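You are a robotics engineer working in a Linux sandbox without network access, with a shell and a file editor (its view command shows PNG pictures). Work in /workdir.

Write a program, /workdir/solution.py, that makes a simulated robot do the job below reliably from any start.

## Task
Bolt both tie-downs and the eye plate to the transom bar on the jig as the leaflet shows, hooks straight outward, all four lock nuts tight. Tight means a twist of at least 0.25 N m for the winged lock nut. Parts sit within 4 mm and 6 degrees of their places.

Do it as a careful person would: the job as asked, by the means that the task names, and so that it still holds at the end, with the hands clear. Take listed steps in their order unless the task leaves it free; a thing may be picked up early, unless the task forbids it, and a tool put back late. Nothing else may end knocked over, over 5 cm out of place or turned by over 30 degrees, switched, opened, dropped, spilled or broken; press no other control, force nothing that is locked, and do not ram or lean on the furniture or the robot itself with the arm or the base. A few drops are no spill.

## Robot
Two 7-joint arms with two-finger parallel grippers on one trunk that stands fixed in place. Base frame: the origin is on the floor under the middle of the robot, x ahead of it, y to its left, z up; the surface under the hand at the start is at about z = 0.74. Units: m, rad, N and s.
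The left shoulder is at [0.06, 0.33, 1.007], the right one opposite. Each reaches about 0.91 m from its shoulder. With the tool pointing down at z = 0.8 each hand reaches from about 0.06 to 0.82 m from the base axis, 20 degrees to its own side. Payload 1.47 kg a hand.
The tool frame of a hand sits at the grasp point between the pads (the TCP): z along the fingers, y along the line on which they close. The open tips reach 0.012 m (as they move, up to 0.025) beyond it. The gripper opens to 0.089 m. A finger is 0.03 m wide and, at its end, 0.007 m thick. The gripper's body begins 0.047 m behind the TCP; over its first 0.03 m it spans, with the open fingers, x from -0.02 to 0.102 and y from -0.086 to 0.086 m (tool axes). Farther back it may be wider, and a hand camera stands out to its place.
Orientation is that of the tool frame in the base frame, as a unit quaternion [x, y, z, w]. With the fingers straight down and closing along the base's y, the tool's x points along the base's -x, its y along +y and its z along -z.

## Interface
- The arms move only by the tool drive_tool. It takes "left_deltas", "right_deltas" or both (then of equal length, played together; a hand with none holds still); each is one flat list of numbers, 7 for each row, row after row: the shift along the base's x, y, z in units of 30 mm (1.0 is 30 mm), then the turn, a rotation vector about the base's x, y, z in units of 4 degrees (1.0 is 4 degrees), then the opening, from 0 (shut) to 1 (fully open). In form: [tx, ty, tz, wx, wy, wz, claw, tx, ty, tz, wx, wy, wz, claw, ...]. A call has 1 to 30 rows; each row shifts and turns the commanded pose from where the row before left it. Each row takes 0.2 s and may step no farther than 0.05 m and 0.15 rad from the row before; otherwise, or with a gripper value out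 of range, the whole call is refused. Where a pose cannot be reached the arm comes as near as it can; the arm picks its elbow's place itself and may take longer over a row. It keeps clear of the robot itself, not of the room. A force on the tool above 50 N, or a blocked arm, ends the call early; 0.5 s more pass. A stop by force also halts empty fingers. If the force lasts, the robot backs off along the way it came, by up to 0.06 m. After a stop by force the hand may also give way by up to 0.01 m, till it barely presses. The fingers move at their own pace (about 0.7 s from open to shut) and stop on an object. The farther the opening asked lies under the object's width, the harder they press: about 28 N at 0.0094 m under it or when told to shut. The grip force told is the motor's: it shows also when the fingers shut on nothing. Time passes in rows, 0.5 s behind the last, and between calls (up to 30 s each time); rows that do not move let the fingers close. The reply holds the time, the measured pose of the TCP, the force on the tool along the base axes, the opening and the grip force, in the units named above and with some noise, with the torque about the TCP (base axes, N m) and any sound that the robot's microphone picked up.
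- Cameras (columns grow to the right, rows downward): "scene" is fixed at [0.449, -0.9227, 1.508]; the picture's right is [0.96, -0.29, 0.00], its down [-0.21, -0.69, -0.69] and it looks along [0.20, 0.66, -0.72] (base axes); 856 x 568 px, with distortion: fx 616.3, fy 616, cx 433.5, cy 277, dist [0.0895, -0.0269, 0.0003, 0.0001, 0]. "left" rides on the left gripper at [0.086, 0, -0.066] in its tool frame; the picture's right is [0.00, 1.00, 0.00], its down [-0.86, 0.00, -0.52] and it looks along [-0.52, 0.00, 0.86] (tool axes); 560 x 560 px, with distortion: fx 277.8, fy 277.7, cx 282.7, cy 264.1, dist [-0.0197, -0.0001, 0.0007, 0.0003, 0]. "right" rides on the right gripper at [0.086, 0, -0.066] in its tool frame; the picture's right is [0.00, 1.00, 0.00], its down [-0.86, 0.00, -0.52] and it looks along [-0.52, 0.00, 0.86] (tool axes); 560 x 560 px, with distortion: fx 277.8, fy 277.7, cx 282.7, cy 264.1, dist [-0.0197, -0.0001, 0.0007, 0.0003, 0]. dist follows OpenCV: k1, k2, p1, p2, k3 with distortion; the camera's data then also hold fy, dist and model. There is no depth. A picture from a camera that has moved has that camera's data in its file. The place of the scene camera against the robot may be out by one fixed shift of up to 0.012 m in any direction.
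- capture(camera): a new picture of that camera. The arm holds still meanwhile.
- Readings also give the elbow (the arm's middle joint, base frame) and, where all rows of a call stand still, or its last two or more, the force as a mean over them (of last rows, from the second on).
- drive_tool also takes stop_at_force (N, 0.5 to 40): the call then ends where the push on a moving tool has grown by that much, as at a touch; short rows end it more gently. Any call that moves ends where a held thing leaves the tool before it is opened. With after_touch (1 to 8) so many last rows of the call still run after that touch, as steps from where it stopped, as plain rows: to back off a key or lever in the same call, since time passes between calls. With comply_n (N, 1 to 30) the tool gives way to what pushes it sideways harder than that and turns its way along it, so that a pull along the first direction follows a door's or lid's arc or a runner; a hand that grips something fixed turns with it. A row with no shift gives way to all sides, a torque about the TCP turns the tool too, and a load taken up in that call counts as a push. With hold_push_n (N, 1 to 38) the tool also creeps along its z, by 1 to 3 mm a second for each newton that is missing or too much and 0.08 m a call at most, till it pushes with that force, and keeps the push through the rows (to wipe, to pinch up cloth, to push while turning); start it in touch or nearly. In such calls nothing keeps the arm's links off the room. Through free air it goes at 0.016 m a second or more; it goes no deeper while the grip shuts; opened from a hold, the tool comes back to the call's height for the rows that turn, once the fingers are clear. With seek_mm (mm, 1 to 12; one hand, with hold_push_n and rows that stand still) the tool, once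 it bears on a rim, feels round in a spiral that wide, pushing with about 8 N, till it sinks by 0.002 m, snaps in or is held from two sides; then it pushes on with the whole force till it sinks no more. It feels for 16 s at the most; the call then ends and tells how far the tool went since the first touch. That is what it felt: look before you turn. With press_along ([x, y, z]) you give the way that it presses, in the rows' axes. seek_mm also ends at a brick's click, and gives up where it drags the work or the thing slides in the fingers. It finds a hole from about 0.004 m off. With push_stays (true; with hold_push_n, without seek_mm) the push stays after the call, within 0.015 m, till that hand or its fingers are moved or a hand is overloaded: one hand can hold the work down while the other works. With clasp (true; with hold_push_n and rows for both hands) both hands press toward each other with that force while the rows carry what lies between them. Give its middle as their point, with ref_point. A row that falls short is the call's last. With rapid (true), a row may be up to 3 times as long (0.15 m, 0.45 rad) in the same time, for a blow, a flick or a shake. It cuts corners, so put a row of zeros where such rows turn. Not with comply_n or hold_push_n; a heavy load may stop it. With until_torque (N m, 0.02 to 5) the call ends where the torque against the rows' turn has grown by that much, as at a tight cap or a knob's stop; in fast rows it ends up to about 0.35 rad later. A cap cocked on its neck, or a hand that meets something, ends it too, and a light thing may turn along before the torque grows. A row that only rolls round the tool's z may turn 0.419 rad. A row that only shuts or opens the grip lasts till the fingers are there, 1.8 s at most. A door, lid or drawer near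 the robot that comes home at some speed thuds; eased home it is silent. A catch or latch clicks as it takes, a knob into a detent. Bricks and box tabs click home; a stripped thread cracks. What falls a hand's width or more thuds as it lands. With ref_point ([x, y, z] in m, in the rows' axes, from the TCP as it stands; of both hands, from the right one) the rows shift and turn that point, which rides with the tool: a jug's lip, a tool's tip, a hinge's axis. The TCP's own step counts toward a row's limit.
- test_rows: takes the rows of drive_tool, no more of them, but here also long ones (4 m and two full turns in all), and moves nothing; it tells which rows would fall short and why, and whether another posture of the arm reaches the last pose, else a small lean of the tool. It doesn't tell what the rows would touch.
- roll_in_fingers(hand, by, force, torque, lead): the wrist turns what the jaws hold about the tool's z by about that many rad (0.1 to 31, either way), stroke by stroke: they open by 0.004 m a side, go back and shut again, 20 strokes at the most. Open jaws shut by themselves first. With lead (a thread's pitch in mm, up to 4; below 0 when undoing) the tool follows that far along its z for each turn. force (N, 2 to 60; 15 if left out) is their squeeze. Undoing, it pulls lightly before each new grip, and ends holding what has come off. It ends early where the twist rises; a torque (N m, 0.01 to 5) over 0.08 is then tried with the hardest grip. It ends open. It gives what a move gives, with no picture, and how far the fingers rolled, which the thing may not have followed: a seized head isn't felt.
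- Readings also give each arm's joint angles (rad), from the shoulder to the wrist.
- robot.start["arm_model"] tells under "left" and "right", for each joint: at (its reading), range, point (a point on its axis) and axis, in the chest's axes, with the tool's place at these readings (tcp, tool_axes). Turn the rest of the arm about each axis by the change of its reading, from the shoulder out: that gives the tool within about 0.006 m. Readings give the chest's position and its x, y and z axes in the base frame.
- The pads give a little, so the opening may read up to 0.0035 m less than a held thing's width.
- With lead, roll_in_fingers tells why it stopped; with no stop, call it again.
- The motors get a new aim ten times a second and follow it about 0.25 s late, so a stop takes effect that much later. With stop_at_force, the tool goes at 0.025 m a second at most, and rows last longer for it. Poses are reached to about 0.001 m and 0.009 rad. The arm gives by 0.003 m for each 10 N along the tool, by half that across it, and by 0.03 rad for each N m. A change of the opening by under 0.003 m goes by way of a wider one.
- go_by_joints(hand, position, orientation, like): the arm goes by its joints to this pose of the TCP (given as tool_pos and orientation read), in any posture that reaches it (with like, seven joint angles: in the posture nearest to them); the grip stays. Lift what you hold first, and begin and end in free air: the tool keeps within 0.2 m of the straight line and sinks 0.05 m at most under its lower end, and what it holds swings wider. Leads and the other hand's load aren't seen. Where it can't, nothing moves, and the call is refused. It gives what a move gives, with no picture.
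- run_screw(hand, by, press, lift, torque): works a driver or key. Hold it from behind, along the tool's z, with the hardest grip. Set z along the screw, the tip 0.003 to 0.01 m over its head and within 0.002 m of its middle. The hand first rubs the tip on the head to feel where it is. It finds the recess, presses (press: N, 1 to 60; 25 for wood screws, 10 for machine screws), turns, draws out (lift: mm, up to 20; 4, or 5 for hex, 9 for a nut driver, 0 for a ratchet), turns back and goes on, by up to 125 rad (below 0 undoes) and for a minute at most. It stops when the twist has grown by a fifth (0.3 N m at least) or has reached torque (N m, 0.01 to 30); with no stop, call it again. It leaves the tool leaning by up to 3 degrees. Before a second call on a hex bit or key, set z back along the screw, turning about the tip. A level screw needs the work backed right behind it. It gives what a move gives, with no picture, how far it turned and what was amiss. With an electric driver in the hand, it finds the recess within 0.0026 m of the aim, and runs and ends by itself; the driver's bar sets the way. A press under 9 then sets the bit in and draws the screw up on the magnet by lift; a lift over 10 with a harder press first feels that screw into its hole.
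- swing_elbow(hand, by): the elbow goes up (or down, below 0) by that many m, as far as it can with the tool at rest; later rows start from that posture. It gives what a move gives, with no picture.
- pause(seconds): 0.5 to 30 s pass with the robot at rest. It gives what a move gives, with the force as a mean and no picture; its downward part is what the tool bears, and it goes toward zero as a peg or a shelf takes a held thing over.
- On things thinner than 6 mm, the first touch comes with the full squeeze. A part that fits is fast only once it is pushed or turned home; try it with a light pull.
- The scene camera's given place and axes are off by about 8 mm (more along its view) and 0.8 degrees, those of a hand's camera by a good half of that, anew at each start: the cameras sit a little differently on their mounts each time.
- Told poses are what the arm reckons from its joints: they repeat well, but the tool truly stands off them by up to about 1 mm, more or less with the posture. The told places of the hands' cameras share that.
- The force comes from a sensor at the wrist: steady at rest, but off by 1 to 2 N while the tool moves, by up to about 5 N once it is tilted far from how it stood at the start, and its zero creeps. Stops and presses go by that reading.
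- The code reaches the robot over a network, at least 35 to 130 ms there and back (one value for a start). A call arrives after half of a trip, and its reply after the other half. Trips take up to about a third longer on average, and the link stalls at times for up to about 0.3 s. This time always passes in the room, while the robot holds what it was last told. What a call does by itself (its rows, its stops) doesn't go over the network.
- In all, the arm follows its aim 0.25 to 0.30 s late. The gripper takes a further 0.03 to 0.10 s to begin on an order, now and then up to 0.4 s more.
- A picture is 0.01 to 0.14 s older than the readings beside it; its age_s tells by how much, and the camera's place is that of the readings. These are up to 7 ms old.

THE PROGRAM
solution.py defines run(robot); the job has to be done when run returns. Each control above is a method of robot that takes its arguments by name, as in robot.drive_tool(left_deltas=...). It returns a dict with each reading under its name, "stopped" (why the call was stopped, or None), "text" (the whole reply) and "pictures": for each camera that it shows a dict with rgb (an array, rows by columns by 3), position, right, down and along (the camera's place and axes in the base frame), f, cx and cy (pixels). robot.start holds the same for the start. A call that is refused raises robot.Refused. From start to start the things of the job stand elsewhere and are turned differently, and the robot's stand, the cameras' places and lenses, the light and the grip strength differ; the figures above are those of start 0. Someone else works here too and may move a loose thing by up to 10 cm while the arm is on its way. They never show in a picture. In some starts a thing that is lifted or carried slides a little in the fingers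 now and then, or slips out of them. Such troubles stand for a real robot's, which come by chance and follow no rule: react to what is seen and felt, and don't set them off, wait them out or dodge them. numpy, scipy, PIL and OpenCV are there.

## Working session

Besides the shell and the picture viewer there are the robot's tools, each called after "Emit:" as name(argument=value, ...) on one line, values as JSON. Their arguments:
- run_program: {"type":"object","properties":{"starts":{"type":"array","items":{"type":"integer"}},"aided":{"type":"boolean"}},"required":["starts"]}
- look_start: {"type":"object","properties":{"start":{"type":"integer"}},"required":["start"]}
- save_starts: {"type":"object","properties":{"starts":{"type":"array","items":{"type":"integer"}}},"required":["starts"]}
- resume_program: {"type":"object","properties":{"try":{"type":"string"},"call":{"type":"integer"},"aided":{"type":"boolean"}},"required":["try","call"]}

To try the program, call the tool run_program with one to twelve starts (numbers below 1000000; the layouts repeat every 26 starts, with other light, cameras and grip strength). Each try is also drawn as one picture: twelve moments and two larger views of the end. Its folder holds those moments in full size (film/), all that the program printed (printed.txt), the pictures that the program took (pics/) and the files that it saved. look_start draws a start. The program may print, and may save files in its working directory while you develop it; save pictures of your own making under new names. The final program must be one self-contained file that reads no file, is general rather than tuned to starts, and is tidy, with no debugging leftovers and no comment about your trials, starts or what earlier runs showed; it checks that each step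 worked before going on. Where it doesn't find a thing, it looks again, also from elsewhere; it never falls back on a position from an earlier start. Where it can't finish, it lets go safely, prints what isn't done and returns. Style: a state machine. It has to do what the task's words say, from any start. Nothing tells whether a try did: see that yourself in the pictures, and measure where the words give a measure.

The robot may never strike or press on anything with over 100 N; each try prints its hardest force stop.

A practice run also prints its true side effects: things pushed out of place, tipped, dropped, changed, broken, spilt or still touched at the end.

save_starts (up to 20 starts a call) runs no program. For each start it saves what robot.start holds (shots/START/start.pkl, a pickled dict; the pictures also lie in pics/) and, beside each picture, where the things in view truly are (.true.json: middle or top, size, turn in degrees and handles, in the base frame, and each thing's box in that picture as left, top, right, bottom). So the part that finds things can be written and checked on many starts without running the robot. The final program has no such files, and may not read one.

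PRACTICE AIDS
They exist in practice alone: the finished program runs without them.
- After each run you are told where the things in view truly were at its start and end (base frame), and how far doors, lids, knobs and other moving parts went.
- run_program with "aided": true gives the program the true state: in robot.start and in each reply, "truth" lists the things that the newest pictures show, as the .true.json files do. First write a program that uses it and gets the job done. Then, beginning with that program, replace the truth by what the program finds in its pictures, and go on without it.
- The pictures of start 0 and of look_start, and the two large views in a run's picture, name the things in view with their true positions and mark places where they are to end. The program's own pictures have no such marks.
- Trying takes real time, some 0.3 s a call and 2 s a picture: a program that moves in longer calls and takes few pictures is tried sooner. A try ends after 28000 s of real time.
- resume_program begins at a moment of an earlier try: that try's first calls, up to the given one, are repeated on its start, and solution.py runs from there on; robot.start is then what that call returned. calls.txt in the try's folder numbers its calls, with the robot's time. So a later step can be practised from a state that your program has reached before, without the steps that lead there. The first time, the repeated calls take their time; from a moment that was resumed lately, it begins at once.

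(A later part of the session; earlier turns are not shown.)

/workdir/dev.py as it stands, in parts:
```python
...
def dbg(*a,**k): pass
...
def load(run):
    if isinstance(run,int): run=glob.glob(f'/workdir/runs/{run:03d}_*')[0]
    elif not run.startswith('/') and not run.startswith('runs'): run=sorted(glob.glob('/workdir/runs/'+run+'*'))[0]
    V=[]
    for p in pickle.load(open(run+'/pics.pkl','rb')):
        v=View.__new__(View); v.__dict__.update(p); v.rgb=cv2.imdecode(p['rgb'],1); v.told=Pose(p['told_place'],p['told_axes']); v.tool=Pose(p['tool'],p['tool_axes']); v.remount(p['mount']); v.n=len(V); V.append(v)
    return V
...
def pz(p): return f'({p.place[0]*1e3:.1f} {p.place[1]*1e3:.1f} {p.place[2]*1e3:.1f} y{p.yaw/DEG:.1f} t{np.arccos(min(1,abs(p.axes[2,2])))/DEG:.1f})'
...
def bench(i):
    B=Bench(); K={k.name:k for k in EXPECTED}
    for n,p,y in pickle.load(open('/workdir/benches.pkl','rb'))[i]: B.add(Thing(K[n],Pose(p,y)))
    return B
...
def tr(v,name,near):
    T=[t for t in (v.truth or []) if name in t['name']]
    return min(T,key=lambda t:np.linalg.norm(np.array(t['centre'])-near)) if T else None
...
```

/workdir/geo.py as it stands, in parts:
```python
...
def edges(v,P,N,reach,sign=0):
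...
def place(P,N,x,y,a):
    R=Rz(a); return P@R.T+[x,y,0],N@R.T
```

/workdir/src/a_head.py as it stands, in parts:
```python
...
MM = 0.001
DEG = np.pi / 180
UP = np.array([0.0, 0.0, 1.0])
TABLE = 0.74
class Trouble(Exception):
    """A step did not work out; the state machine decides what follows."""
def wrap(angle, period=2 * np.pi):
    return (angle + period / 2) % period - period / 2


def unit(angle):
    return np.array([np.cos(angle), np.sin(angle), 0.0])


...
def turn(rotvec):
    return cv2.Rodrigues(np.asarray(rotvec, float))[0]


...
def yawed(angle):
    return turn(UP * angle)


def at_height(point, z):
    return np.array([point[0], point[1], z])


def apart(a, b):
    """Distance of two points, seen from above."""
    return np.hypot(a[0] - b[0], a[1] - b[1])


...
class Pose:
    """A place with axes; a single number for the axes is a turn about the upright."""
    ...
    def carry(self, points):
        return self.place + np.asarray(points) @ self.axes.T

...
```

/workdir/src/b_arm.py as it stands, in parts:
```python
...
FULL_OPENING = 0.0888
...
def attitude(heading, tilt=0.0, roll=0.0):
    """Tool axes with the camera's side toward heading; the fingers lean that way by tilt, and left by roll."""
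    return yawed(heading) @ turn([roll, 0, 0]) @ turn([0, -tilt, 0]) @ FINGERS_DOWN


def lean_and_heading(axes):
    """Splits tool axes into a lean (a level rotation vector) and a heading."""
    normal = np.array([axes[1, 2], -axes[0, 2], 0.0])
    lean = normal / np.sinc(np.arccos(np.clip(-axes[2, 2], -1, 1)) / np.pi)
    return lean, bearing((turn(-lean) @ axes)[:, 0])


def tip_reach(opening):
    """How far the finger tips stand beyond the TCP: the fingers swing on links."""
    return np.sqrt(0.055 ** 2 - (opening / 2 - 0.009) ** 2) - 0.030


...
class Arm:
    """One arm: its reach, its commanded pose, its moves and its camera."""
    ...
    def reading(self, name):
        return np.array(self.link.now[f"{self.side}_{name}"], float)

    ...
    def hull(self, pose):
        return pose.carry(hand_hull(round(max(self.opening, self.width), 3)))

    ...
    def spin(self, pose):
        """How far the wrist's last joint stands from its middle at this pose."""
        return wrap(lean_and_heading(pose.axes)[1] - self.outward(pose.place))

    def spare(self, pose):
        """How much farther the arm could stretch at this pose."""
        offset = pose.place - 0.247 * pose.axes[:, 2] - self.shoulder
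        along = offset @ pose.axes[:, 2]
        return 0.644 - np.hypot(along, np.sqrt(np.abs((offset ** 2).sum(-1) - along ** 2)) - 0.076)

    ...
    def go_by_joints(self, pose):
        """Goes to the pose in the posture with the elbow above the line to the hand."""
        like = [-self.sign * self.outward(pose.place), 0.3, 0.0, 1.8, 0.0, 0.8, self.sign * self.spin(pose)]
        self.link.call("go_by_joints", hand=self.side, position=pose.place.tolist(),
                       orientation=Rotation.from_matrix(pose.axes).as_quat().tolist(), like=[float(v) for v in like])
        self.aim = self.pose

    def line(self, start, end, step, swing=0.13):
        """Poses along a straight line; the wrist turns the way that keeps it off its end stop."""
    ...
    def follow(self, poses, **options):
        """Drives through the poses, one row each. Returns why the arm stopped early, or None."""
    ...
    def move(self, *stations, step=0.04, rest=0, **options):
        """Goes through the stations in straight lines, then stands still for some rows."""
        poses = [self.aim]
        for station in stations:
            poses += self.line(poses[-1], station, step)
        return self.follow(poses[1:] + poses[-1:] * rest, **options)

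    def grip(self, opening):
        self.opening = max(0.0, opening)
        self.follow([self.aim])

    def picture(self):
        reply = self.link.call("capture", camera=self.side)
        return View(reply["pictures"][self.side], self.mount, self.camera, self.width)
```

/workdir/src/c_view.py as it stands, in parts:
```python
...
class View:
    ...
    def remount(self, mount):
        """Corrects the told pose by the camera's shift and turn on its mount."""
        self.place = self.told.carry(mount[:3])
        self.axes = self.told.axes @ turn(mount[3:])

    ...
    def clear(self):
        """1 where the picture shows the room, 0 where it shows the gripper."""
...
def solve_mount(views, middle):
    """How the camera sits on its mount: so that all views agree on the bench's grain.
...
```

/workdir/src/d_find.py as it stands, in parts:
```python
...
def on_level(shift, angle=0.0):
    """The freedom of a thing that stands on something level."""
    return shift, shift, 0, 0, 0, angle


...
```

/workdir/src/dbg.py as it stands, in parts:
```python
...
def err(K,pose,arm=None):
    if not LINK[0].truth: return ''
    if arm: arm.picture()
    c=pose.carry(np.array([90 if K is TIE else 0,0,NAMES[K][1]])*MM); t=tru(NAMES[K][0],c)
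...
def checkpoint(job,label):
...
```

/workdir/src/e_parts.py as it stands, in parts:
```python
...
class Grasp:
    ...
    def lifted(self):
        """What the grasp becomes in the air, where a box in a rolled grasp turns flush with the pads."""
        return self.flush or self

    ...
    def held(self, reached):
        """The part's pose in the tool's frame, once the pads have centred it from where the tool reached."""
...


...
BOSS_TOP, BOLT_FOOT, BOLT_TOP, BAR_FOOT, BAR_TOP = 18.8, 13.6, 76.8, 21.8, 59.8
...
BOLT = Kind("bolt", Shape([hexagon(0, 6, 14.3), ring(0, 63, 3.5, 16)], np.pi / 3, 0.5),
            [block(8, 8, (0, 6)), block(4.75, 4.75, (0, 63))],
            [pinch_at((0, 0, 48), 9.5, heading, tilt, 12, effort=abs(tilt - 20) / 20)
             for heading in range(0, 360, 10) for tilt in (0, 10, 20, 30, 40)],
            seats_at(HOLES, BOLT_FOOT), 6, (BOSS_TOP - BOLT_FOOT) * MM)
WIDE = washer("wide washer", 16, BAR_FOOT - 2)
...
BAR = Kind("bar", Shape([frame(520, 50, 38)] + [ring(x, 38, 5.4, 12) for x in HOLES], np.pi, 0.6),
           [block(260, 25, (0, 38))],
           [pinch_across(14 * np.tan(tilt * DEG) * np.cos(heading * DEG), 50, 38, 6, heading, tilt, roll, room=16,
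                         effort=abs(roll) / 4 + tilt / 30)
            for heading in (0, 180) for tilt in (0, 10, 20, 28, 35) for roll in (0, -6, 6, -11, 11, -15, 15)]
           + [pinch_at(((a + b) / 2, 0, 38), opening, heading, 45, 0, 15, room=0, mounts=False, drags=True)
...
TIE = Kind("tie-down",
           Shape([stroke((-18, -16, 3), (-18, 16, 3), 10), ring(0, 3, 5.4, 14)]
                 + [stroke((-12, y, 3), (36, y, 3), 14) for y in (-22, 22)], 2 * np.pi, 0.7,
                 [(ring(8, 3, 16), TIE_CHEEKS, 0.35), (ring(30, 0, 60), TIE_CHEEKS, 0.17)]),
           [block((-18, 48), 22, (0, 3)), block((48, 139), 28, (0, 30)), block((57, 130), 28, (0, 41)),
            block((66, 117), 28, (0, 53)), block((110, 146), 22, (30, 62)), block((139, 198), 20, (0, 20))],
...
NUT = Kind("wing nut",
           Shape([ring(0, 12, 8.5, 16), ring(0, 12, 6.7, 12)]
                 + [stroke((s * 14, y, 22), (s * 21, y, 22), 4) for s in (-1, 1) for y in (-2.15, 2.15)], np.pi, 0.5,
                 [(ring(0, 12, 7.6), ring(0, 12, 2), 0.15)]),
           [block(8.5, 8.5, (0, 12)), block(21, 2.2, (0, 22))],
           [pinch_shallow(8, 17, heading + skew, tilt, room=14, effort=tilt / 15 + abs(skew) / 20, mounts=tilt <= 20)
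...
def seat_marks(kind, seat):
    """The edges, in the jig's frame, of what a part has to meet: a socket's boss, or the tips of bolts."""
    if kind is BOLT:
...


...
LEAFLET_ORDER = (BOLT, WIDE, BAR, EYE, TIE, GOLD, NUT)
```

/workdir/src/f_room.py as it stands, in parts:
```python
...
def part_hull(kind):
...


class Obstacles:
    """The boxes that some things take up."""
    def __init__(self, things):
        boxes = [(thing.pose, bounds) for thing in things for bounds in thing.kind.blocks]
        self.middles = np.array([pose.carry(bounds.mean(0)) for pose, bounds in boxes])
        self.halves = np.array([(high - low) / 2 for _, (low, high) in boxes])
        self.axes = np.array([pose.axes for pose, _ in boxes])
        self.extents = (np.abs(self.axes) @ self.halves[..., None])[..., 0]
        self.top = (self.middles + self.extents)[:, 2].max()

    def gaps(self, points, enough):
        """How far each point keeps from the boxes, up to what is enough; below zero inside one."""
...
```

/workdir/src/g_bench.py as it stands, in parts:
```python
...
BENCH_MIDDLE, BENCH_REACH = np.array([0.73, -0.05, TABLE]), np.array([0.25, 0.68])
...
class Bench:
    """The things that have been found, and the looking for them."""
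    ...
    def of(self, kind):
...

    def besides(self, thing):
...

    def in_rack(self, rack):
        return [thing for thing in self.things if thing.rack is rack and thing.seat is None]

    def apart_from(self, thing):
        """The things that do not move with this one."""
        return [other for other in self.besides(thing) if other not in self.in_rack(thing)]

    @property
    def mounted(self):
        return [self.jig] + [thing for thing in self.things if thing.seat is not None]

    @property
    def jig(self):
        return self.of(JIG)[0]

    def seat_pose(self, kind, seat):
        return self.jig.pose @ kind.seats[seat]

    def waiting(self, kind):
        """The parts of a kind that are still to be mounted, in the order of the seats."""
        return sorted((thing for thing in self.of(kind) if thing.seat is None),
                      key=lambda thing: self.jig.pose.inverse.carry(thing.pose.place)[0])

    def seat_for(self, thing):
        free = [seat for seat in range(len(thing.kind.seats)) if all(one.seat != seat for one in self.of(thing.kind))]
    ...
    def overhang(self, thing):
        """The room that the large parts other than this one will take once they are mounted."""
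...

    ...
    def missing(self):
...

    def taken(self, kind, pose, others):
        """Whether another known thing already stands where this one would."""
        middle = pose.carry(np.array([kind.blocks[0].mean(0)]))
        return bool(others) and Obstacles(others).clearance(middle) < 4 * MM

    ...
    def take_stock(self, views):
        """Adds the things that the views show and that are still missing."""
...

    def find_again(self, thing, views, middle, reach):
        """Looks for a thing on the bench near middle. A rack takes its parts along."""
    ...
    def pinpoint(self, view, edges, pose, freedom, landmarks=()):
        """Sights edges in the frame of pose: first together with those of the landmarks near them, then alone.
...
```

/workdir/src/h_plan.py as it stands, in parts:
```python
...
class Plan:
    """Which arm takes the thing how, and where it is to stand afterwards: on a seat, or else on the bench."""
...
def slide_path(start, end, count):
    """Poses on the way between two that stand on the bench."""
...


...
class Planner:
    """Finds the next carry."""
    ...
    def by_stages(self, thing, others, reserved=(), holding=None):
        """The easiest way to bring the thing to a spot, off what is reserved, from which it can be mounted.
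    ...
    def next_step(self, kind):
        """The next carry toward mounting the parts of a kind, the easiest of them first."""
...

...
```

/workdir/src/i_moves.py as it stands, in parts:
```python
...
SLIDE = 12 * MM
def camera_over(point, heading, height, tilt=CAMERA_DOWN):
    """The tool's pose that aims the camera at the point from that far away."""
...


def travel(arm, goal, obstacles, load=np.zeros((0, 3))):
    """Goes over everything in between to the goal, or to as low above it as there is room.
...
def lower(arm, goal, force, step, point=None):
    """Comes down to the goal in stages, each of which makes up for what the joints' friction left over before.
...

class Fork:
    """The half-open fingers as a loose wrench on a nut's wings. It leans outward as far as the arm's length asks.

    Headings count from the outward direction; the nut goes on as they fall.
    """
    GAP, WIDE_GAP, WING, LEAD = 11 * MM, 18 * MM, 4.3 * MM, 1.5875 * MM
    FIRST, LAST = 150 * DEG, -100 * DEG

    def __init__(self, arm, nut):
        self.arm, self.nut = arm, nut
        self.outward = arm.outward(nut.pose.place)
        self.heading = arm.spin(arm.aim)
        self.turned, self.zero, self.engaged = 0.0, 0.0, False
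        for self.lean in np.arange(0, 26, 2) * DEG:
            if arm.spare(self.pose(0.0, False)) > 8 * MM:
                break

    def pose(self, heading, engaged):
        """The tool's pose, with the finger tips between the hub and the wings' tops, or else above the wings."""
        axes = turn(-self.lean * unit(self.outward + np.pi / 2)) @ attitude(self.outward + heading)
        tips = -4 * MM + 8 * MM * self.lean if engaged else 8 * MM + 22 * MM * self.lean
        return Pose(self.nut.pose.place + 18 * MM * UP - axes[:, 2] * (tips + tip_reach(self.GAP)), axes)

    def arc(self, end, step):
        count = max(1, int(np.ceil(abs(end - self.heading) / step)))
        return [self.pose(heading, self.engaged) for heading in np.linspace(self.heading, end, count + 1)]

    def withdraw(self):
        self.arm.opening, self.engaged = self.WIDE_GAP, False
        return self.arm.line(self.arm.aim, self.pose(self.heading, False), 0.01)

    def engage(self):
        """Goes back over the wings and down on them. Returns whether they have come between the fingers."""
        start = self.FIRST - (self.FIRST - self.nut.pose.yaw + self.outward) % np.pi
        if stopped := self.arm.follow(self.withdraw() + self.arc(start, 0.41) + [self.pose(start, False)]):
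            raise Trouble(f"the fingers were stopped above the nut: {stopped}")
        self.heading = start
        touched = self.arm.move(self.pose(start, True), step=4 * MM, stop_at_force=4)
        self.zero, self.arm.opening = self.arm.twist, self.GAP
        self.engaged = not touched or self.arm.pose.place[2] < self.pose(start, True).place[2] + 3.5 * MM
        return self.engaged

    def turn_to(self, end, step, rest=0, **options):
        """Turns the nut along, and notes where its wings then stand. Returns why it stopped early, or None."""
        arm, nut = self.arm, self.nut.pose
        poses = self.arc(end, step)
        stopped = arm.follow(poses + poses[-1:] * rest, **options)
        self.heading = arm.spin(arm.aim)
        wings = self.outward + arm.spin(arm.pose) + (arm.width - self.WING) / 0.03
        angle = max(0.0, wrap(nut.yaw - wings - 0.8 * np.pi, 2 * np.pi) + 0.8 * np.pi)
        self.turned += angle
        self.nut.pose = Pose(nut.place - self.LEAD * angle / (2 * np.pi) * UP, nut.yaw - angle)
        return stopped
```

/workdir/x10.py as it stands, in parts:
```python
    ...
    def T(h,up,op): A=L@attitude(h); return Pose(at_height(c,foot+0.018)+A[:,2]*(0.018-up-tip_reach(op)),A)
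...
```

```bash
cd /workdir && python3 - <<'EOF'
s=open('src/i_moves.py').read()
s=s[:s.index('class Fork:')]+'''class Fork:
    """The half-open fingers as a loose wrench on a nut's wings. It leans outward as far as the arm's length asks.

    The headings of the fingers and of the wings count from the outward direction; the nut goes on as they fall.
    """
    GAP, WIDE_GAP, WING, LEAD = 11 * MM, 18 * MM, 4.3 * MM, 1.5875 * MM
    FIRST, LAST = 150 * DEG, -100 * DEG

    def __init__(self, arm, nut):
        self.arm, self.foot = arm, nut.place
        self.outward = arm.outward(nut.place)
        self.heading, self.wings = arm.spin(arm.aim), nut.yaw - self.outward
        self.turns, self.zero, self.engaged = 0.0, 0.0, False
        for self.lean in np.arange(0, 26, 2) * DEG:
            if arm.spare(self.pose(0.0, False)) > 8 * MM:
                break

    @property
    def twist(self):
        return self.arm.twist - self.zero

    def pose(self, heading, engaged):
        """The tool's pose, with the finger tips between the hub and the wings' tops, or else above the wings."""
        axes = turn(-self.lean * unit(self.outward + np.pi / 2)) @ attitude(self.outward + heading)
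        middle = self.foot + (18 * MM - self.turns * self.LEAD) * UP
        tips = -4 * MM + 8 * MM * self.lean if engaged else 8 * MM + 22 * MM * self.lean
        return Pose(middle - axes[:, 2] * (tips + tip_reach(self.GAP)), axes)

    def arc(self, end, step=0.41):
        headings = np.linspace(self.heading, end, 2 + int(abs(end - self.heading) / step))
        self.heading = end
        return [self.pose(heading, self.engaged) for heading in headings]

    def way_out(self):
        """The poses that take the fingers off the wings and above them."""
        poses = self.arc(self.wings) if self.engaged else [self.arm.aim]
        self.arm.opening, self.engaged = self.WIDE_GAP, False
        return poses[1:] + self.arm.line(poses[-1], self.pose(self.heading, False), 0.02)

    def engage(self):
        """Goes back over the wings and down on them. Returns whether they have come between the fingers."""
        poses = self.way_out()
        self.wings = self.FIRST - (self.FIRST - self.wings) % np.pi
        poses += self.arc(self.wings)
        if stopped := self.arm.follow(poses + poses[-1:]):
            raise Trouble(f"the fingers were stopped above the nut: {stopped}")
        goal = self.pose(self.heading, True)
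        self.arm.move(goal, step=4 * MM, stop_at_force=4)
        self.zero, self.engaged = self.arm.twist, self.arm.pose.place[2] < goal.place[2] + 3.5 * MM
        return self.engaged

    def turn_to(self, end, step, rest=0, **options):
        """Turns the nut along, and notes where its wings then stand. Returns why it stopped early, or None."""
        arm, poses = self.arm, self.arc(end, step)
        arm.opening = self.GAP
        stopped = arm.follow(poses + poses[-1:] * rest, **options)
        self.heading = arm.spin(arm.aim)
        wings = min(self.wings, arm.spin(arm.pose) + (arm.width - self.WING) / 0.03)
        self.turns, self.wings = self.turns + (self.wings - wings) / (2 * np.pi), wings
        return stopped
'''
open('src/i_moves.py','w').write(s)
EOF
cat > src/j_job.py <<'EOF'
# ---------------------------------------------------------------- the job


class State(Enum):
    SURVEY = auto()
    CHOOSE = auto()
    REVIEW = auto()
    APPROACH = auto()
    LOCATE = auto()
    DRAG = auto()
    PICK = auto()
    SET_DOWN = auto()
    ALIGN = auto()
    INSERT = auto()
    CHECK = auto()
    THREAD = auto()
    RUN_DOWN = auto()
    TIGHTEN = auto()
    RECOVER = auto()
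    FINISH = auto()
    DONE = auto()


SURVEY_STOPS = {"left": (0.42, 0.17), "right": (-0.55, -0.31, -0.07)}
NUDGES = [np.zeros(3)] + [2.2 * MM * unit(angle * DEG) for angle in (0, 180, 60, 240, 300, 120)]
SNUG, TIGHT = 0.15, 0.42
MOST_SETBACKS = 15


class Job:
    """The state machine: each state is a method that returns the next state."""

    def __init__(self, link):
        self.link = link
        self.arms = [Arm(link, "left"), Arm(link, "right")]
        self.bench = Bench()
        self.planner = Planner(self.arms, self.bench)
        self.state = State.SURVEY
        self.plan = Plan()
        self.held = None
        self.fork = None
        self.reviewed = False
        self.clear_at = 0.0
        self.misses = 0
        self.setbacks = 0

    def run(self):
        while self.state is not State.DONE:
            checkpoint(self, self.state.name)  #D
            try:
                self.state = getattr(self, self.state.name.lower())()
            except Trouble as trouble:
                print(f"{self.state.name.lower()}: {trouble}")
                dbg("TROUBLE", trouble)  #D
                self.setbacks += 1
                self.state = State.RECOVER if self.setbacks <= MOST_SETBACKS else State.DONE

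    @property
    def arm(self):
        return self.plan.arm

    @property
    def thing(self):
        return self.plan.thing

    @property
    def kind(self):
        return self.plan.thing.kind

    def go(self, arm, goal):
        """Takes the arm and what it holds to the goal, with the other arm out of the way."""
        for other in self.arms:
            if other is not arm and apart(other.aim.place, other.home.place) > 0.01:
                travel(other, other.home, Obstacles(self.bench.things))
        if self.held:
            travel(arm, goal, Obstacles(self.bench.besides(self.thing)), self.held.carry(part_hull(self.kind)))
            self.check_hold()
        else:
            travel(arm, goal, Obstacles(self.bench.things))

    def check_hold(self):
        self.thing.pose = self.arm.pose @ self.held
        if not self.arm.holds:
            raise Trouble(f"the {self.kind.name} is not in the fingers")

    # ------------------------------------------------------------ finding

    def look(self, arm, pose):
        self.go(arm, pose)
        return arm.picture()

    def overview(self, arm):
        return [self.look(arm, camera_over(np.array([0.61, y, TABLE]), 0.0, 0.41)) for y in SURVEY_STOPS[arm.side]]

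    def survey(self):
        views = []
        for arm in self.arms:
            arm.go_by_joints(arm.home)
        for arm in self.arms:
            high = self.overview(arm)
            middle = np.array([0.66, 0.27 * arm.sign, TABLE])
            low = [self.look(arm, camera_over(middle, heading * DEG, 0.25, tilt * DEG))
                   for heading, tilt in ((0, 35), (80, 0), (0, 0), (-80, 0))]
            arm.mount, agreeing = solve_mount(high + low, middle)
            dbg("mount", arm.mount[:3] / MM, arm.mount[3:] / DEG, agreeing)  #D
            views += high
        self.bench.take_stock(views)
        dbg("missing", [kind.name for kind in self.bench.missing()], len(self.bench.spots))  #D
        return State.FINISH if self.bench.missing() else State.CHOOSE

    def review(self):
        self.bench.review([view for arm in self.arms for view in self.overview(arm)])
        self.reviewed = True
        return State.CHOOSE

    def choose(self):
        """Plans the next carry; one that needs room on the bench waits for a fresh look at it."""
        kind = next((kind for kind in LEAFLET_ORDER if self.bench.waiting(kind)), None)
        if kind is None:
            return State.FINISH
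        self.plan = self.planner.next_step(kind)
        if not self.reviewed and (kind is BAR or self.plan.seat is None):
            return State.REVIEW
        if self.plan.thing is None:
            return State.FINISH
        self.reviewed = self.reviewed and self.plan.seat is None
        dbg("-----", self.kind.name, self.plan.seat, self.arm.side, pz(self.plan.grasp.tool), self.plan.cost, pz(self.plan.goal))  #D
        return State.APPROACH

    def hover_pose(self):
        """The tool's pose above the grasp, with the finger tips clear of the thing."""
        tool = self.thing.pose @ self.plan.grasp.tool
        return tool + max(0.035, self.thing.top + 0.014 - self.arm.hull(tool)[:, 2].min()) * UP

    def approach(self):
        """Goes over the thing and makes sure that it is still there."""
        arm, thing, shape = self.arm, self.thing, self.kind.shape
        arm.grip(min(FULL_OPENING, self.plan.grasp.width + self.plan.grasp.room))
        hover = self.hover_pose()
        ahead = unit(lean_and_heading(hover.axes)[1])
        behind = (hover.place - thing.pose.carry(shape.edges[:, :3].mean(0))) @ ahead
        view = self.look(arm, hover - behind * ahead * (behind > 0.03))
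        angle = 0.0 if thing.rack else min(shape.period / 2, max(4 * DEG, 5 * MM / shape.span))
        pose, support = self.bench.pinpoint(view, shape.edges, thing.pose, on_level(6 * MM, angle),
                                            [thing.rack] if thing.rack else [])
        dbg("hover", pz(thing.pose), pz(pose), support, err(self.kind, pose))  #D
        if support < 0.45:
            return State.LOCATE
        thing.pose = pose
        return State.DRAG if self.plan.grasp.drags else State.PICK

    def locate(self):
        """Looks for a thing that is not where it was: near that place from two sides, then all over the bench."""
        arm, thing = self.arm, self.thing
        self.setbacks += 1
        middle = at_height(thing.pose.carry(part_hull(self.kind).mean(0)), TABLE)
        heading = arm.outward(middle)
        views = [self.look(arm, camera_over(middle - 0.03 * unit(heading) + side * unit(heading + np.pi / 2), heading, 0.28))
                 for side in (-0.04, 0.04)]
        if self.setbacks <= MOST_SETBACKS and (
                self.bench.find_again(thing, views, thing.pose.place, 0.14)
                or self.bench.find_again(thing, [view for one in self.arms for view in self.overview(one)],
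                                         BENCH_MIDDLE, BENCH_REACH)):
            dbg("located", self.kind.name, pz(thing.pose), err(self.kind, thing.pose), show=True)  #D
            return State.CHOOSE
        print(f"the {self.kind.name} cannot be found")
        return State.FINISH

    # ------------------------------------------------------------ taking and leaving

    def drag(self):
        """Hooks the finger tips into two of the bar's holes and slides it along the bench."""
        arm, thing, grasp = self.arm, self.thing, self.plan.grasp
        tool = thing.pose @ grasp.tool
        if lower(arm, tool + 3 * MM * UP, 5, 4 * MM):
            raise Trouble("the fingers met something above the bar")
        arm.move(arm.aim - 0.011 * UP, step=MM, stop_at_force=5)
        sunk = arm.pose.place - tool.place
        dbg("hooked", sunk / MM, arm.reading("ft_force"))  #D
        if sunk[2] > -2.5 * MM:
            raise Trouble("the finger tips did not find the bar's holes")
        path = [pose @ grasp.tool + sunk - MM * UP for pose in slide_path(thing.pose, self.plan.goal, 4)]
        arm.move(*path, step=0.004, stop_at_force=15)
        thing.lay(arm.pose @ grasp.tool.inverse)
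        dbg("dragged", pz(thing.pose), arm.reading("ft_force"))  #D
        arm.move(arm.aim + 0.03 * UP, step=0.01)
        return State.CHOOSE

    def pick(self):
        arm, thing, grasp = self.arm, self.thing, self.plan.grasp
        tool, hover = thing.pose @ grasp.tool, self.hover_pose()
        if apart(arm.aim.place, hover.place) > 0.01:
            self.go(arm, hover)
        if not lower(arm, tool, 5, 4 * MM) and grasp.sink:
            arm.move(arm.aim - grasp.sink * UP, step=0.5 * MM, stop_at_force=3)
        dbg("down", (arm.pose.place - tool.place) / MM)  #D
        if arm.pose.place[2] > tool.place[2] + 2.5 * MM:
            raise Trouble(f"the fingers met something on their way down to the {self.kind.name}")
        arm.grip(grasp.width - self.kind.squeeze)
        dbg("grip", arm.width / MM, grasp.width / MM, arm.reading("ft_force"), arm.reading("grip_force"))  #D
        if not (arm.holds and grasp.lifted.width - 3.5 * MM < arm.width < grasp.width + 3 * MM):
            raise Trouble(f"the fingers did not close on the {self.kind.name}")
        self.held = grasp.held(thing.pose.inverse @ arm.pose)
        self.misses, self.clear_at = 0, self.kind.entry + 2 * MM
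        arm.move(arm.aim + 0.025 * UP, step=0.005)
        dbg("lifted", arm.width / MM, err(self.kind, arm.pose @ self.held, arm))  #D
        self.check_hold()
        return State.SET_DOWN if self.plan.seat is None else State.ALIGN

    def release(self):
        """Lets go and rises until the fingers are clear of the part and of the bolts."""
        arm = self.arm
        self.thing.pose, self.thing.rack, self.held = arm.pose @ self.held, None, None
        arm.grip(min(FULL_OPENING, arm.width + 7 * MM))
        top = max(self.thing.top, TABLE + BOLT_TOP * MM if self.plan.seat is not None else 0)
        arm.move(arm.aim + max(0.025, top + 0.014 - arm.hull(arm.aim)[:, 2].min()) * UP, step=0.012)

    def set_down(self):
        arm, rest = self.arm, self.plan.goal @ self.held.inverse
        self.go(arm, rest + 0.022 * UP)
        arm.move(rest - 6 * MM * UP, step=2 * MM, stop_at_force=3 + self.kind.weight)
        dbg("set down", pz(arm.pose @ self.held), arm.reading("ft_force"))  #D
        self.release()
        self.thing.lay(self.thing.pose)
        return State.CHOOSE

    # ------------------------------------------------------------ mounting

    def beside(self, tool):
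        """The pose next to this one from which the camera looks past the fingers at the seat."""
        if self.kind in (BAR, TIE):
            sideways = at_height(tool.axes[:, 1], 0)
            return tool + sideways * np.sign(sideways @ (self.arm.shoulder - tool.place)) * (0.06 if self.kind is BAR else 0.042)
        return tool - 0.035 * unit(lean_and_heading(tool.axes)[1])

    def align(self):
        """Sights the seat from beside it with the part in hand, so that the arm's own errors drop out."""
        plan, kind, jig = self.plan, self.kind, self.bench.jig
        view = self.look(self.arm, self.beside(plan.goal @ self.held.inverse + (kind.entry + 0.02) * UP))
        seen, support = self.bench.pinpoint(view, seat_marks(kind, plan.seat), jig.pose, on_level(4.5 * MM),
                                            self.bench.mounted)
        dbg("seat", (seen.place - jig.pose.place) / MM, support)  #D
        plan.goal.place = seen.carry(kind.seats[plan.seat].place)
        return State.INSERT

    def insert(self):
        """Lowers the part on its seat by feel, and tries a little to the side where it does not go on."""
        arm, plan, kind = self.arm, self.plan, self.kind
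        seated = plan.goal @ self.held.inverse
        seated += yawed(lean_and_heading(seated.axes)[1]) @ NUDGES[self.misses]
        drop = plan.grasp.lifted.drop
        arm.move(seated + (self.clear_at + (6 * MM if self.misses else SLIDE + 4 * MM)) * UP, step=0.012)
        touched = lower(arm, seated + self.clear_at * UP, 3, 2 * MM, self.held.place)
        dbg("above", touched, ((arm.pose @ self.held).place - plan.goal.place) / MM, err(kind, arm.pose @ self.held, arm))  #D
        height = arm.pose.place[2] - seated.place[2] if touched else np.inf
        passed = kind.entry - 4 * MM
        while height == np.inf or drop + 2.5 * MM < height < passed:
            before, way = height, arm.pose.place[2] - seated.place[2] - drop + 2 * MM
            arm.move(arm.aim - way * UP, step=1.5 * MM if height < np.inf else MM + way / 60, stop_at_force=3 + kind.weight / 2)
            height = arm.pose.place[2] - seated.place[2]
            dbg("touch", ((arm.pose @ self.held).place - plan.goal.place) / MM, drop / MM, arm.reading("ft_force"))  #D
            if height > before - MM or kind is NUT:
                break
        self.check_hold()
        if kind is NUT:
            return State.THREAD
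        if height > passed and kind is not BOLT:
            return self.missed(height)
        self.release()
        return State.CHECK

    def missed(self, height):
        self.misses, self.clear_at = self.misses + 1, max(self.clear_at, height + 2 * MM)
        dbg("MISS", self.kind.name, height / MM, show=True)  #D
        self.arm.move(self.arm.aim + 8 * MM * UP, step=4 * MM)
        if self.misses == len(NUDGES):
            raise Trouble(f"the {self.kind.name} does not go on")
        return State.INSERT

    def check(self):
        """Looks whether the part sits on its seat, if need be from other places too."""
        arm, plan, thing, shape = self.arm, self.plan, self.thing, self.kind.shape
        thing.pose = plan.goal
        middle = plan.goal.carry(shape.top[:, :3].mean(0))
        outward = arm.outward(middle)
        near = self.beside(arm.aim) if shape.span < 0.03 else arm.aim
        for tool in (near, camera_over(middle, outward, 0.17), camera_over(middle, outward, 0.15, 10 * DEG)):
            angle = 3 * DEG * (shape.span > 0.03)
            pose, support = self.bench.pinpoint(self.look(arm, tool), shape.top, plan.goal, on_level(3 * MM, angle))
            dbg("check", self.kind.name, (pose.place - plan.goal.place) / MM, wrap(pose.yaw - plan.goal.yaw) / DEG, support, err(self.kind, plan.goal))  #D
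            if support > 0.6 and apart(pose.place, plan.goal.place) < 2.5 * MM:
                break
        else:
            dbg("UNCONFIRMED", self.kind.name, show=True)  #D
        thing.seat = plan.seat
        return State.CHOOSE

    def thread(self):
        """Turns the nut on under a light push, and tries with a light pull whether the thread has caught."""
        arm = self.arm
        for _ in range(2):
            nut = arm.aim @ self.held - 1.5 * MM * UP
            arm.follow([Pose(nut.place, yawed(-angle) @ nut.axes) @ self.held.inverse
                        for angle in np.linspace(0, NUT.twist / 2, 8)])
            dbg("twist", ((arm.pose @ self.held).place - self.plan.goal.place) / MM, arm.reading("ft_force"), arm.twist)  #D
            arm.move(arm.aim - 5 * MM * UP, step=0.7 * MM, stop_at_force=2.5)
        nut = arm.pose @ self.held
        arm.move(arm.aim + 4.5 * MM * UP, step=0.6 * MM, stop_at_force=3)
        rise = (arm.pose @ self.held).place[2] - nut.place[2]
        dbg("pull", (nut.place - self.plan.goal.place) / MM, rise / MM, arm.reading("ft_force"))  #D
        if rise > 1.5 * MM:
            return self.missed(nut.place[2] - self.plan.goal.place[2])
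        self.release()
        self.fork = Fork(arm, Pose(at_height((nut.place + self.plan.goal.place) / 2, nut.place[2]), nut.yaw))
        self.misses = 0
        return State.RUN_DOWN

    def run_down(self):
        """One stroke of the fingers on the wings."""
        fork = self.fork
        if not fork.engage():
            self.misses += 1
            dbg("FORK MISS", show=True)  #D
            if self.misses > 6:
                raise Trouble("the fingers do not come down on the wings")
            fork.wings += 35 * DEG
            return State.RUN_DOWN
        stopped = fork.turn_to(fork.LAST, 0.41 if fork.turns < 4.7 else 0.15, until_torque=SNUG)
        dbg("stroke", fork.turns, bool(stopped), fork.twist, fork.zero, self.arm.width / MM, self.arm.reading("ft_force"), fork.lean / DEG)  #D
        if stopped or fork.twist > SNUG:
            return State.TIGHTEN
        if fork.turns > 9:
            raise Trouble("the nut does not get tight")
        return State.RUN_DOWN

    def tighten(self):
        """Turns on in small steps until the torque, read at rest, is well over what is asked."""
        arm, fork = self.arm, self.fork
        while fork.twist < TIGHT:
            if fork.heading < -150 * DEG:
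                return State.RUN_DOWN
            if stopped := fork.turn_to(fork.heading - 0.1, 0.06, rest=2):
                raise Trouble(f"the fingers were stopped on the nut: {stopped}")
            dbg("tighten", fork.turns, fork.heading / DEG, fork.twist, arm.width / MM, arm.reading("ft_force"))  #D
        dbg("TIGHT", fork.turns, fork.twist, show=True)  #D
        arm.follow(fork.way_out())
        self.thing.pose = Pose(self.plan.goal.place, fork.outward + fork.wings)
        self.thing.seat, self.fork = self.plan.seat, None
        return State.CHOOSE

    # ------------------------------------------------------------ setbacks and the end

    def recover(self):
        """Gets the hand clear. What it still holds is put down for a new grip; what it has lost is looked for."""
        if self.thing is None:
            return State.FINISH
        arm, thing = self.arm, self.thing
        if self.held:
            thing.pose = arm.pose @ self.held
        if not (self.held and arm.holds):
            self.held = None
            arm.grip(min(FULL_OPENING, arm.width + 7 * MM))
        arm.move(arm.aim + 0.04 * UP, step=0.01)
        dbg("recover", bool(self.held), err(self.kind, thing.pose, arm), show=True)  #D
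        if not self.held:
            return State.LOCATE
        plan = self.planner.by_stages(thing, self.bench.besides(thing), self.bench.overhang(thing), self.plan)
        if plan.thing is None:
            return State.FINISH
        self.plan = plan
        return State.SET_DOWN

    def finish(self):
        for arm in self.arms:
            self.go(arm, arm.home)
        left = [f"{len(self.bench.waiting(kind))} x {kind.name}" for kind in LEAFLET_ORDER if self.bench.waiting(kind)]
        print("not mounted: " + ", ".join(left) if left else "all parts are mounted and all four nuts are tight")
        return State.DONE
EOF
python3 - <<'EOF'
def sub(path, old, new):
    s=open(path).read(); assert s.count(old)==1,(path,old,s.count(old)); open(path,'w').write(s.replace(old,new))
sub('src/f_room.py','''    @property
    def grasps(self):''','''    @property
    def top(self):
        return self.pose.carry(part_hull(self.kind))[:, 2].max()

    def lay(self, pose):
        """Notes that the thing has been brought to this place on the bench."""
        self.pose, self.shifts = Pose(at_height(pose.place, TABLE), pose.yaw), self.shifts + 1

    @property
    def grasps(self):''')
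sub('src/f_room.py','''        self.middles = np.array([pose.carry(bounds.mean(0)) for pose, bounds in boxes])
        self.halves = np.array([(high - low) / 2 for _, (low, high) in boxes])
        self.axes = np.array([pose.axes for pose, _ in boxes])
''','''        self.middles = np.reshape([pose.carry(bounds.mean(0)) for pose, bounds in boxes], (-1, 3))
        self.halves = np.reshape([(high - low) / 2 for _, (low, high) in boxes], (-1, 3))
        self.axes = np.reshape([pose.axes for pose, _ in boxes], (-1, 3, 3))
''')
sub('src/f_room.py','[:, 2].max()\n\n    def gaps','[:, 2].max(initial=TABLE)\n\n    def gaps')
sub('src/g_bench.py','return bool(others) and Obstacles','return Obstacles')
EOF
cat > t.py <<'EOF'
from dev import *
import multiprocessing as mp
def one(s):
    V=load(f'016_start{s}'); B=Bench(); sv=[v for v in V[:13] if abs(v.place[2]-1.15)<0.03]
    for v in sv: v.remount([w.mount for w in V if w.side==v.side][-1])
    B.take_stock(sv); out=[f'{s} missing {[k.name for k in B.missing()]}']
    for K,nm in((BOLT,'bolt'),(WIDE,'wide')):
        H=[v for v in V if v.tag==nm+' hover']; L=[v for v in V if v.tag==nm+' look']; A=[v for v in V if v.tag==nm+' after']
        for k,t in enumerate(sorted(B.of(K),key=lambda t:t.pose.place[1])):
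            if k>=len(A): break
            p,sup=B.pinpoint(H[k],K.shape.edges,t.pose,on_level(6*MM),[t.rack]); T=tr(H[k],nm,p.place)
            G=B.seat_pose(K,k); t.pose=Pose((0,0,0)); J=B.jig.pose
            q,ss=B.pinpoint(L[k],seat_marks(K,k),J,on_level(4.5*MM),B.mounted); G.place=q.carry(K.seats[k].place); T2=tr(A[k],nm,G.place)
            t.pose=G; t.seat=k
            n,neg=B.pinpoint(L[k],K.shape.top,G,on_level(3*MM))
            if K is BOLT: Lw=[v for v in V if v.tag=='wide look']; c,pos=B.pinpoint(Lw[k],K.shape.top,G,on_level(3*MM)) if k<len(Lw) else (G,0)
            else: c,pos=B.pinpoint(A[k],K.shape.top,G,on_level(3*MM))
            r=lambda x:np.round(x[:2]/MM,1)
            out.append(f'  {nm} hov {sup:.2f} {r(T["centre"]-p.place)} seat {ss:.2f} {r(T2["centre"]-G.place)} neg {neg:.2f} {apart(n.place,G.place)/MM:.1f} pos {pos:.2f} {apart(c.place,G.place)/MM:.1f} t{T2["tilt"]}')
    return '\n'.join(out)
with mp.Pool(2) as p: print('\n'.join(p.map(one,(27,28,29,30,31,32,33,34,35,36,39,50),1)))
EOF
export OMP_NUM_THREADS=1; time python3 t.py
```

```text
27 missing []
  bolt hov 0.90 [ 0.9 -0.1] seat 0.97 [0.4 0.4] neg 0.25 2.8 pos 1.00 1.7 t0
  bolt hov 0.84 [0.5 0.4] seat 1.00 [0.6 0.5] neg 0.44 2.3 pos 1.00 1.5 t0
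  bolt hov 0.73 [0.7 0.5] seat 1.00 [0.4 0.2] neg 0.31 2.9 pos 1.00 1.5 t0
  bolt hov 0.73 [-0.1 -1.1] seat 1.00 [-1.  -0.1] neg 0.38 2.1 pos 1.00 0.4 t0
  wide hov 0.95 [-0.9 -0. ] seat 1.00 [-1.3  1. ] neg 0.25 2.8 pos 1.00 1.2 t0
  wide hov 0.90 [-1.1 -1. ] seat 1.00 [-1.7  0.6] neg 0.31 2.7 pos 0.88 0.8 t0
  wide hov 0.97 [-0.7 -1.1] seat 1.00 [-2.  -0.1] neg 0.34 2.8 pos 1.00 1.1 t0
  wide hov 0.93 [-0.7 -1.1] seat 1.00 [-1.9  0.5] neg 0.41 3.1 pos 1.00 1.1 t0
28 missing []
  bolt hov 0.65 [-0.5  0.5] seat 0.97 [-0.8  0.5] neg 0.25 3.2 pos 1.00 0.2 t0
  bolt hov 0.74 [-0.9  0.9] seat 0.78 [-0.4  0.6] neg 0.19 3.5 pos 1.00 0.2 t0
  bolt hov 0.90 [-0.7  0.2] seat 0.78 [-0.8  0.7] neg 0.25 3.0 pos 1.00 1.5 t0
  bolt hov 0.83 [-0.3  0.7] seat 0.94 [-0.8  0.4] neg 0.31 3.6 pos 1.00 1.7 t0
  wide hov 0.88 [-0.9 -0.3] seat 0.94 [-0.1 -0.5] neg 0.26 3.0 pos 1.00 1.1 t0
  wide hov 0.87 [0.  0.2] seat 0.94 [-0.5 -0.4] neg 0.26 2.5 pos 1.00 1.0 t0
  wide hov 0.95 [ 0.1 -0.9] seat 1.00 [ 0.3 -0.8] neg 0.33 2.8 pos 0.90 0.8 t0
  wide hov 0.90 [ 0.3 -0.6] seat 1.00 [ 1. -1.] neg 0.33 3.2 pos 0.91 1.2 t0
29 missing []
  bolt hov 0.90 [-0.4  0.7] seat 1.00 [-0.5  0.9] neg 0.25 2.2 pos 1.00 0.5 t0
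  bolt hov 0.87 [-0.7  0.8] seat 1.00 [-0.6  0.9] neg 0.31 2.0 pos 0.62 1.2 t0
  bolt hov 0.80 [-1.   0.4] seat 1.00 [-0.8  0.9] neg 0.38 1.9 pos 1.00 3.2 t0
  bolt hov 0.63 [1.8 0.2] seat 0.62 [1.9 0.4] neg 0.25 0.2 pos 1.00 0.5 t0
  wide hov 0.70 [-1.2 -0.1] seat 1.00 [-1.   0.9] neg 0.26 3.2 pos 0.89 1.0 t0
  wide hov 0.74 [-1.7 -0.1] seat 1.00 [-1.1  1.9] neg 0.25 3.1 pos 0.94 0.9 t0
  wide hov 0.92 [2.9 0.5] seat 1.00 [3.3 0.1] neg 0.29 2.6 pos 0.85 0.9 t0
  wide hov 0.93 [1.4 0.6] seat 0.94 [  3.2 -71.9] neg 0.31 2.3 pos 0.27 3.5 t0
30 missing []
  bolt hov 0.81 [-0.3  0.4] seat 0.94 [ 0.3 -0.6] neg 0.25 2.0 pos 1.00 2.6 t0
  bolt hov 0.87 [ 0.4 -0.3] seat 0.97 [ 0.  -0.1] neg 0.31 2.5 pos 1.00 3.2 t0
  bolt hov 0.73 [0.1 0.1] seat 0.69 [-0.2 -0.7] neg 0.25 3.3 pos 1.00 3.0 t0
  bolt hov 0.70 [0.5 1.9] seat 0.75 [0.6 2.2] neg 0.19 2.3 pos 1.00 0.6 t0
  wide hov 0.82 [0.  1.4] seat 0.94 [2.4 2.8] neg 0.33 3.2 pos 0.97 1.0 t0
  wide hov 0.88 [-0.4  1.7] seat 1.00 [1.7 2.6] neg 0.30 2.3 pos 0.97 1.1 t0
  wide hov 0.85 [0.2 1.6] seat 1.00 [2.1 4.1] neg 0.30 2.0 pos 0.94 2.0 t0
  wide hov 0.88 [-0.1  1.8] seat 1.00 [1.7 2.7] neg 0.25 2.6 pos 0.95 1.3 t0
31 missing []
  bolt hov 0.77 [-1.   0.7] seat 1.00 [-0.5  0.8] neg 0.31 3.6 pos 1.00 0.4 t0
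  bolt hov 0.74 [-0.6  0.8] seat 0.97 [-0.3  0.9] neg 0.25 0.9 pos 1.00 0.4 t0
  bolt hov 0.90 [-0.   0.5] seat 1.00 [-0.4  0.4] neg 0.25 0.4 pos 1.00 0.3 t0
  bolt hov 0.83 [-0.6 -0.3] seat 1.00 [-0.7 -0.5] neg 0.31 2.5 pos 1.00 0.2 t0
  wide hov 0.72 [-0.3  0.4] seat 1.00 [ 0.7 -0.5] neg 0.29 2.8 pos 1.00 1.2 t0
  wide hov 0.82 [-0.8 -0.1] seat 1.00 [ 0.4 -0.4] neg 0.29 2.8 pos 0.97 0.9 t0
  wide hov 0.82 [-0.5 -0. ] seat 0.88 [0.5 0.8] neg 0.28 2.7 pos 0.97 0.9 t0
  wide hov 0.97 [-0.8  0. ] seat 1.00 [ 0.2 -0.3] neg 0.34 2.8 pos 1.00 0.7 t0
32 missing []
  bolt hov 0.87 [-0.2 -0.1] seat 0.88 [ 0.1 -1.3] neg 0.25 3.0 pos 1.00 0.7 t0
  bolt hov 0.77 [-0.1  0.5] seat 0.75 [ 0.1 -0.6] neg 0.12 2.2 pos 1.00 1.4 t0
  bolt hov 0.80 [-0.3 -0.7] seat 0.97 [ 0.1 -0.4] neg 0.31 2.8 pos 1.00 2.1 t0
  bolt hov 0.65 [ 2.3 -0.3] seat 1.00 [ 2.  -0.1] neg 0.25 3.4 pos 1.00 0.3 t0
  wide hov 0.76 [-0.3 -0.3] seat 1.00 [-0.3  1.3] neg 0.28 1.3 pos 0.86 0.9 t0
  wide hov 0.63 [ 2.  -0.1] seat 1.00 [ 1.5 -0.3] neg 0.32 3.1 pos 0.83 0.4 t0
  wide hov 0.50 [1.4 0.1] seat 1.00 [ 3.1 -0.7] neg 0.30 2.9 pos 0.80 1.5 t0
  wide hov 0.70 [1.6 0.3] seat 1.00 [ 2.7 -0.9] neg 0.30 2.7 pos 0.78 0.9 t0
33 missing []
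  bolt hov 0.77 [-1.3  0.5] seat 1.00 [-1.1  0.9] neg 0.25 2.5 pos 1.00 0.1 t0
  bolt hov 0.88 [-0.3  0.1] seat 1.00 [-1.   0.1] neg 0.31 3.5 pos 1.00 1.0 t0
  bolt hov 0.88 [-0.7  0.2] seat 1.00 [-1.   1.4] neg 0.31 2.7 pos 1.00 1.7 t0
  bolt hov 0.72 [-0.3 -0.4] seat 0.94 [-0.3  0.7] neg 0.31 2.0 pos 1.00 0.2 t0
  wide hov 0.68 [-0.4  0.3] seat 1.00 [-0.  0.] neg 0.28 2.9 pos 0.92 1.1 t0
  wide hov 0.88 [-0.5 -0.4] seat 1.00 [-0.3  0.4] neg 0.35 3.1 pos 0.87 0.4 t0
  wide hov 0.90 [-0.8  0.1] seat 1.00 [ 0.8 -0.1] neg 0.36 2.6 pos 0.93 0.9 t0
  wide hov 0.85 [-0.5 -0.7] seat 1.00 [ 0.6 -0.5] neg 0.39 2.8 pos 1.00 0.7 t0
34 missing []
  bolt hov 0.70 [-0.4 -1. ] seat 1.00 [-0.4 -1. ] neg 0.31 2.1 pos 1.00 0.4 t0
  bolt hov 0.76 [ 0.3 -1.4] seat 0.94 [-1.1 -3.9] neg 0.31 1.8 pos 0.44 1.2 t90
  bolt hov 0.87 [-0.3 -0.8] seat 0.97 [-0.2 -1.1] neg 0.31 1.7 pos 1.00 1.5 t0
  bolt hov 0.90 [ 0.4 -0.7] seat 1.00 [-0.3 -0.9] neg 0.31 0.1 pos 1.00 1.5 t0
  wide hov 0.80 [-0.2 -0.9] seat 1.00 [-0.   0.1] neg 0.29 3.1 pos 1.00 1.0 t0
  wide hov 0.71 [-0.5 -0.9] seat 0.38 [-7.6 16. ] neg 0.24 3.1 pos 0.29 4.0 t32
  wide hov 0.78 [ 1.3 -0.2] seat 1.00 [ 2.  -0.2] neg 0.26 2.4 pos 1.00 0.9 t0
  wide hov 0.88 [ 0.9 -0.4] seat 0.69 [ 2.3 -0.6] neg 0.31 2.0 pos 0.97 1.0 t0
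35 missing []
  bolt hov 0.87 [-0.3  0.8] seat 1.00 [-0.4  0.8] neg 0.31 1.9 pos 1.00 0.3 t0
  bolt hov 0.87 [-0.2  0.3] seat 1.00 [-0.4  0.8] neg 0.25 2.8 pos 1.00 1.1 t0
  bolt hov 0.80 [-0.1  0.5] seat 1.00 [-0.5  0.6] neg 0.31 2.2 pos 1.00 0.9 t0
  bolt hov 0.87 [-0.2 -0.6] seat 0.69 [-0.5 -0.5] neg 0.25 0.7 pos 1.00 0.4 t0
  wide hov 0.80 [-0.4  0.5] seat 1.00 [-0.6  1.1] neg 0.34 2.8 pos 0.92 0.9 t0
  wide hov 0.84 [-0.4 -0.7] seat 1.00 [ 0.6 -1.3] neg 0.34 2.4 pos 1.00 0.7 t0
  wide hov 0.84 [-0.5 -0.3] seat 1.00 [ 0.5 -0.3] neg 0.29 3.0 pos 0.94 0.9 t0
  wide hov 0.88 [-1.1 -0.5] seat 1.00 [-0.2 -0.3] neg 0.29 3.1 pos 0.97 0.7 t0
36 missing []
  bolt hov 0.79 [0.1 0.2] seat 0.72 [0.1 0.4] neg 0.31 0.8 pos 1.00 0.4 t0
  bolt hov 0.81 [0.3 0. ] seat 0.66 [-0.1  0.1] neg 0.31 1.3 pos 1.00 0.2 t0
  bolt hov 0.81 [0.  0.2] seat 0.88 [-0.1  0.2] neg 0.25 4.5 pos 1.00 0.9 t0
  bolt hov 0.73 [0.4 0.4] seat 0.94 [-0.   0.4] neg 0.25 2.3 pos 1.00 1.2 t0
  wide hov 0.89 [0.4 0.1] seat 1.00 [ 0.6 -0.7] neg 0.25 2.5 pos 1.00 1.2 t0
  wide hov 0.79 [0.3 0.2] seat 1.00 [-0.2 -0.7] neg 0.23 2.8 pos 0.94 1.0 t0
  wide hov 0.68 [-0.5 -0.7] seat 1.00 [ 0.2 -0.4] neg 0.33 2.5 pos 0.81 0.7 t0
  wide hov 0.88 [-0.8 -0.5] seat 1.00 [-1.  -0.5] neg 0.37 2.6 pos 0.88 0.2 t0
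39 missing []
  bolt hov 0.70 [-0.8  0.4] seat 0.88 [-0.3  0.8] neg 0.25 2.1 pos 1.00 0.5 t0
  bolt hov 0.69 [-0.6  0.6] seat 0.88 [-0.5  0.8] neg 0.25 2.1 pos 0.75 1.2 t0
  bolt hov 0.69 [0.3 0.5] seat 0.88 [-0.5  0.9] neg 0.25 2.0 pos 1.00 1.5 t0
  bolt hov 0.73 [-0.  -0.6] seat 1.00 [-0.6 -0.4] neg 0.31 2.1 pos 1.00 0.3 t0
  wide hov 0.84 [-0.8 -0.1] seat 1.00 [ 0.3 -0.5] neg 0.24 2.9 pos 0.94 1.4 t0
  wide hov 0.88 [ 0.1 -0.9] seat 1.00 [-0.6 -1.5] neg 0.20 3.0 pos 0.97 0.9 t0
  wide hov 0.88 [-0.5 -1. ] seat 1.00 [-1.  -0.4] neg 0.47 2.8 pos 1.00 0.3 t0
  wide hov 0.95 [-0.7 -0.9] seat 1.00 [-1.4 -0.5] neg 0.31 2.5 pos 1.00 0.8 t0
50 missing []
  bolt hov 0.76 [ 0.9 -0. ] seat 0.94 [ 1.3 -0.6] neg 0.19 2.8 pos 1.00 0.6 t0
  bolt hov 0.77 [ 1.6 -0. ] seat 1.00 [1.4 0.2] neg 0.25 1.9 pos 0.88 0.1 t0
  bolt hov 0.90 [ 1.1 -0.2] seat 1.00 [ 0.2 -1.7] neg 0.38 0.8 pos 0.31 3.5 t90
  bolt hov 0.77 [ 1.7 -0. ] seat 1.00 [1.3 0.3] neg 0.31 0.5 pos 1.00 0.2 t0
  wide hov 0.65 [ 1.6 -0.3] seat 1.00 [ 1.9 -0.2] neg 0.29 3.4 pos 0.69 0.5 t0
  wide hov 0.57 [ 0.9 -0.4] seat 1.00 [ 2.3 -0.7] neg 0.31 2.9 pos 0.78 1.1 t0
  wide hov 0.62 [ 1.3 -0.1] seat 0.44 [-15.6  24.2] neg 0.29 3.1 pos 0.38 3.7 t0
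  wide hov 0.68 [1.1 0.3] seat 1.00 [ 0.5 -0.7] neg 0.19 2.6 pos 0.81 0.6 t0
real	1m5.960s
user	2m3.134s
sys	0m5.423s
```

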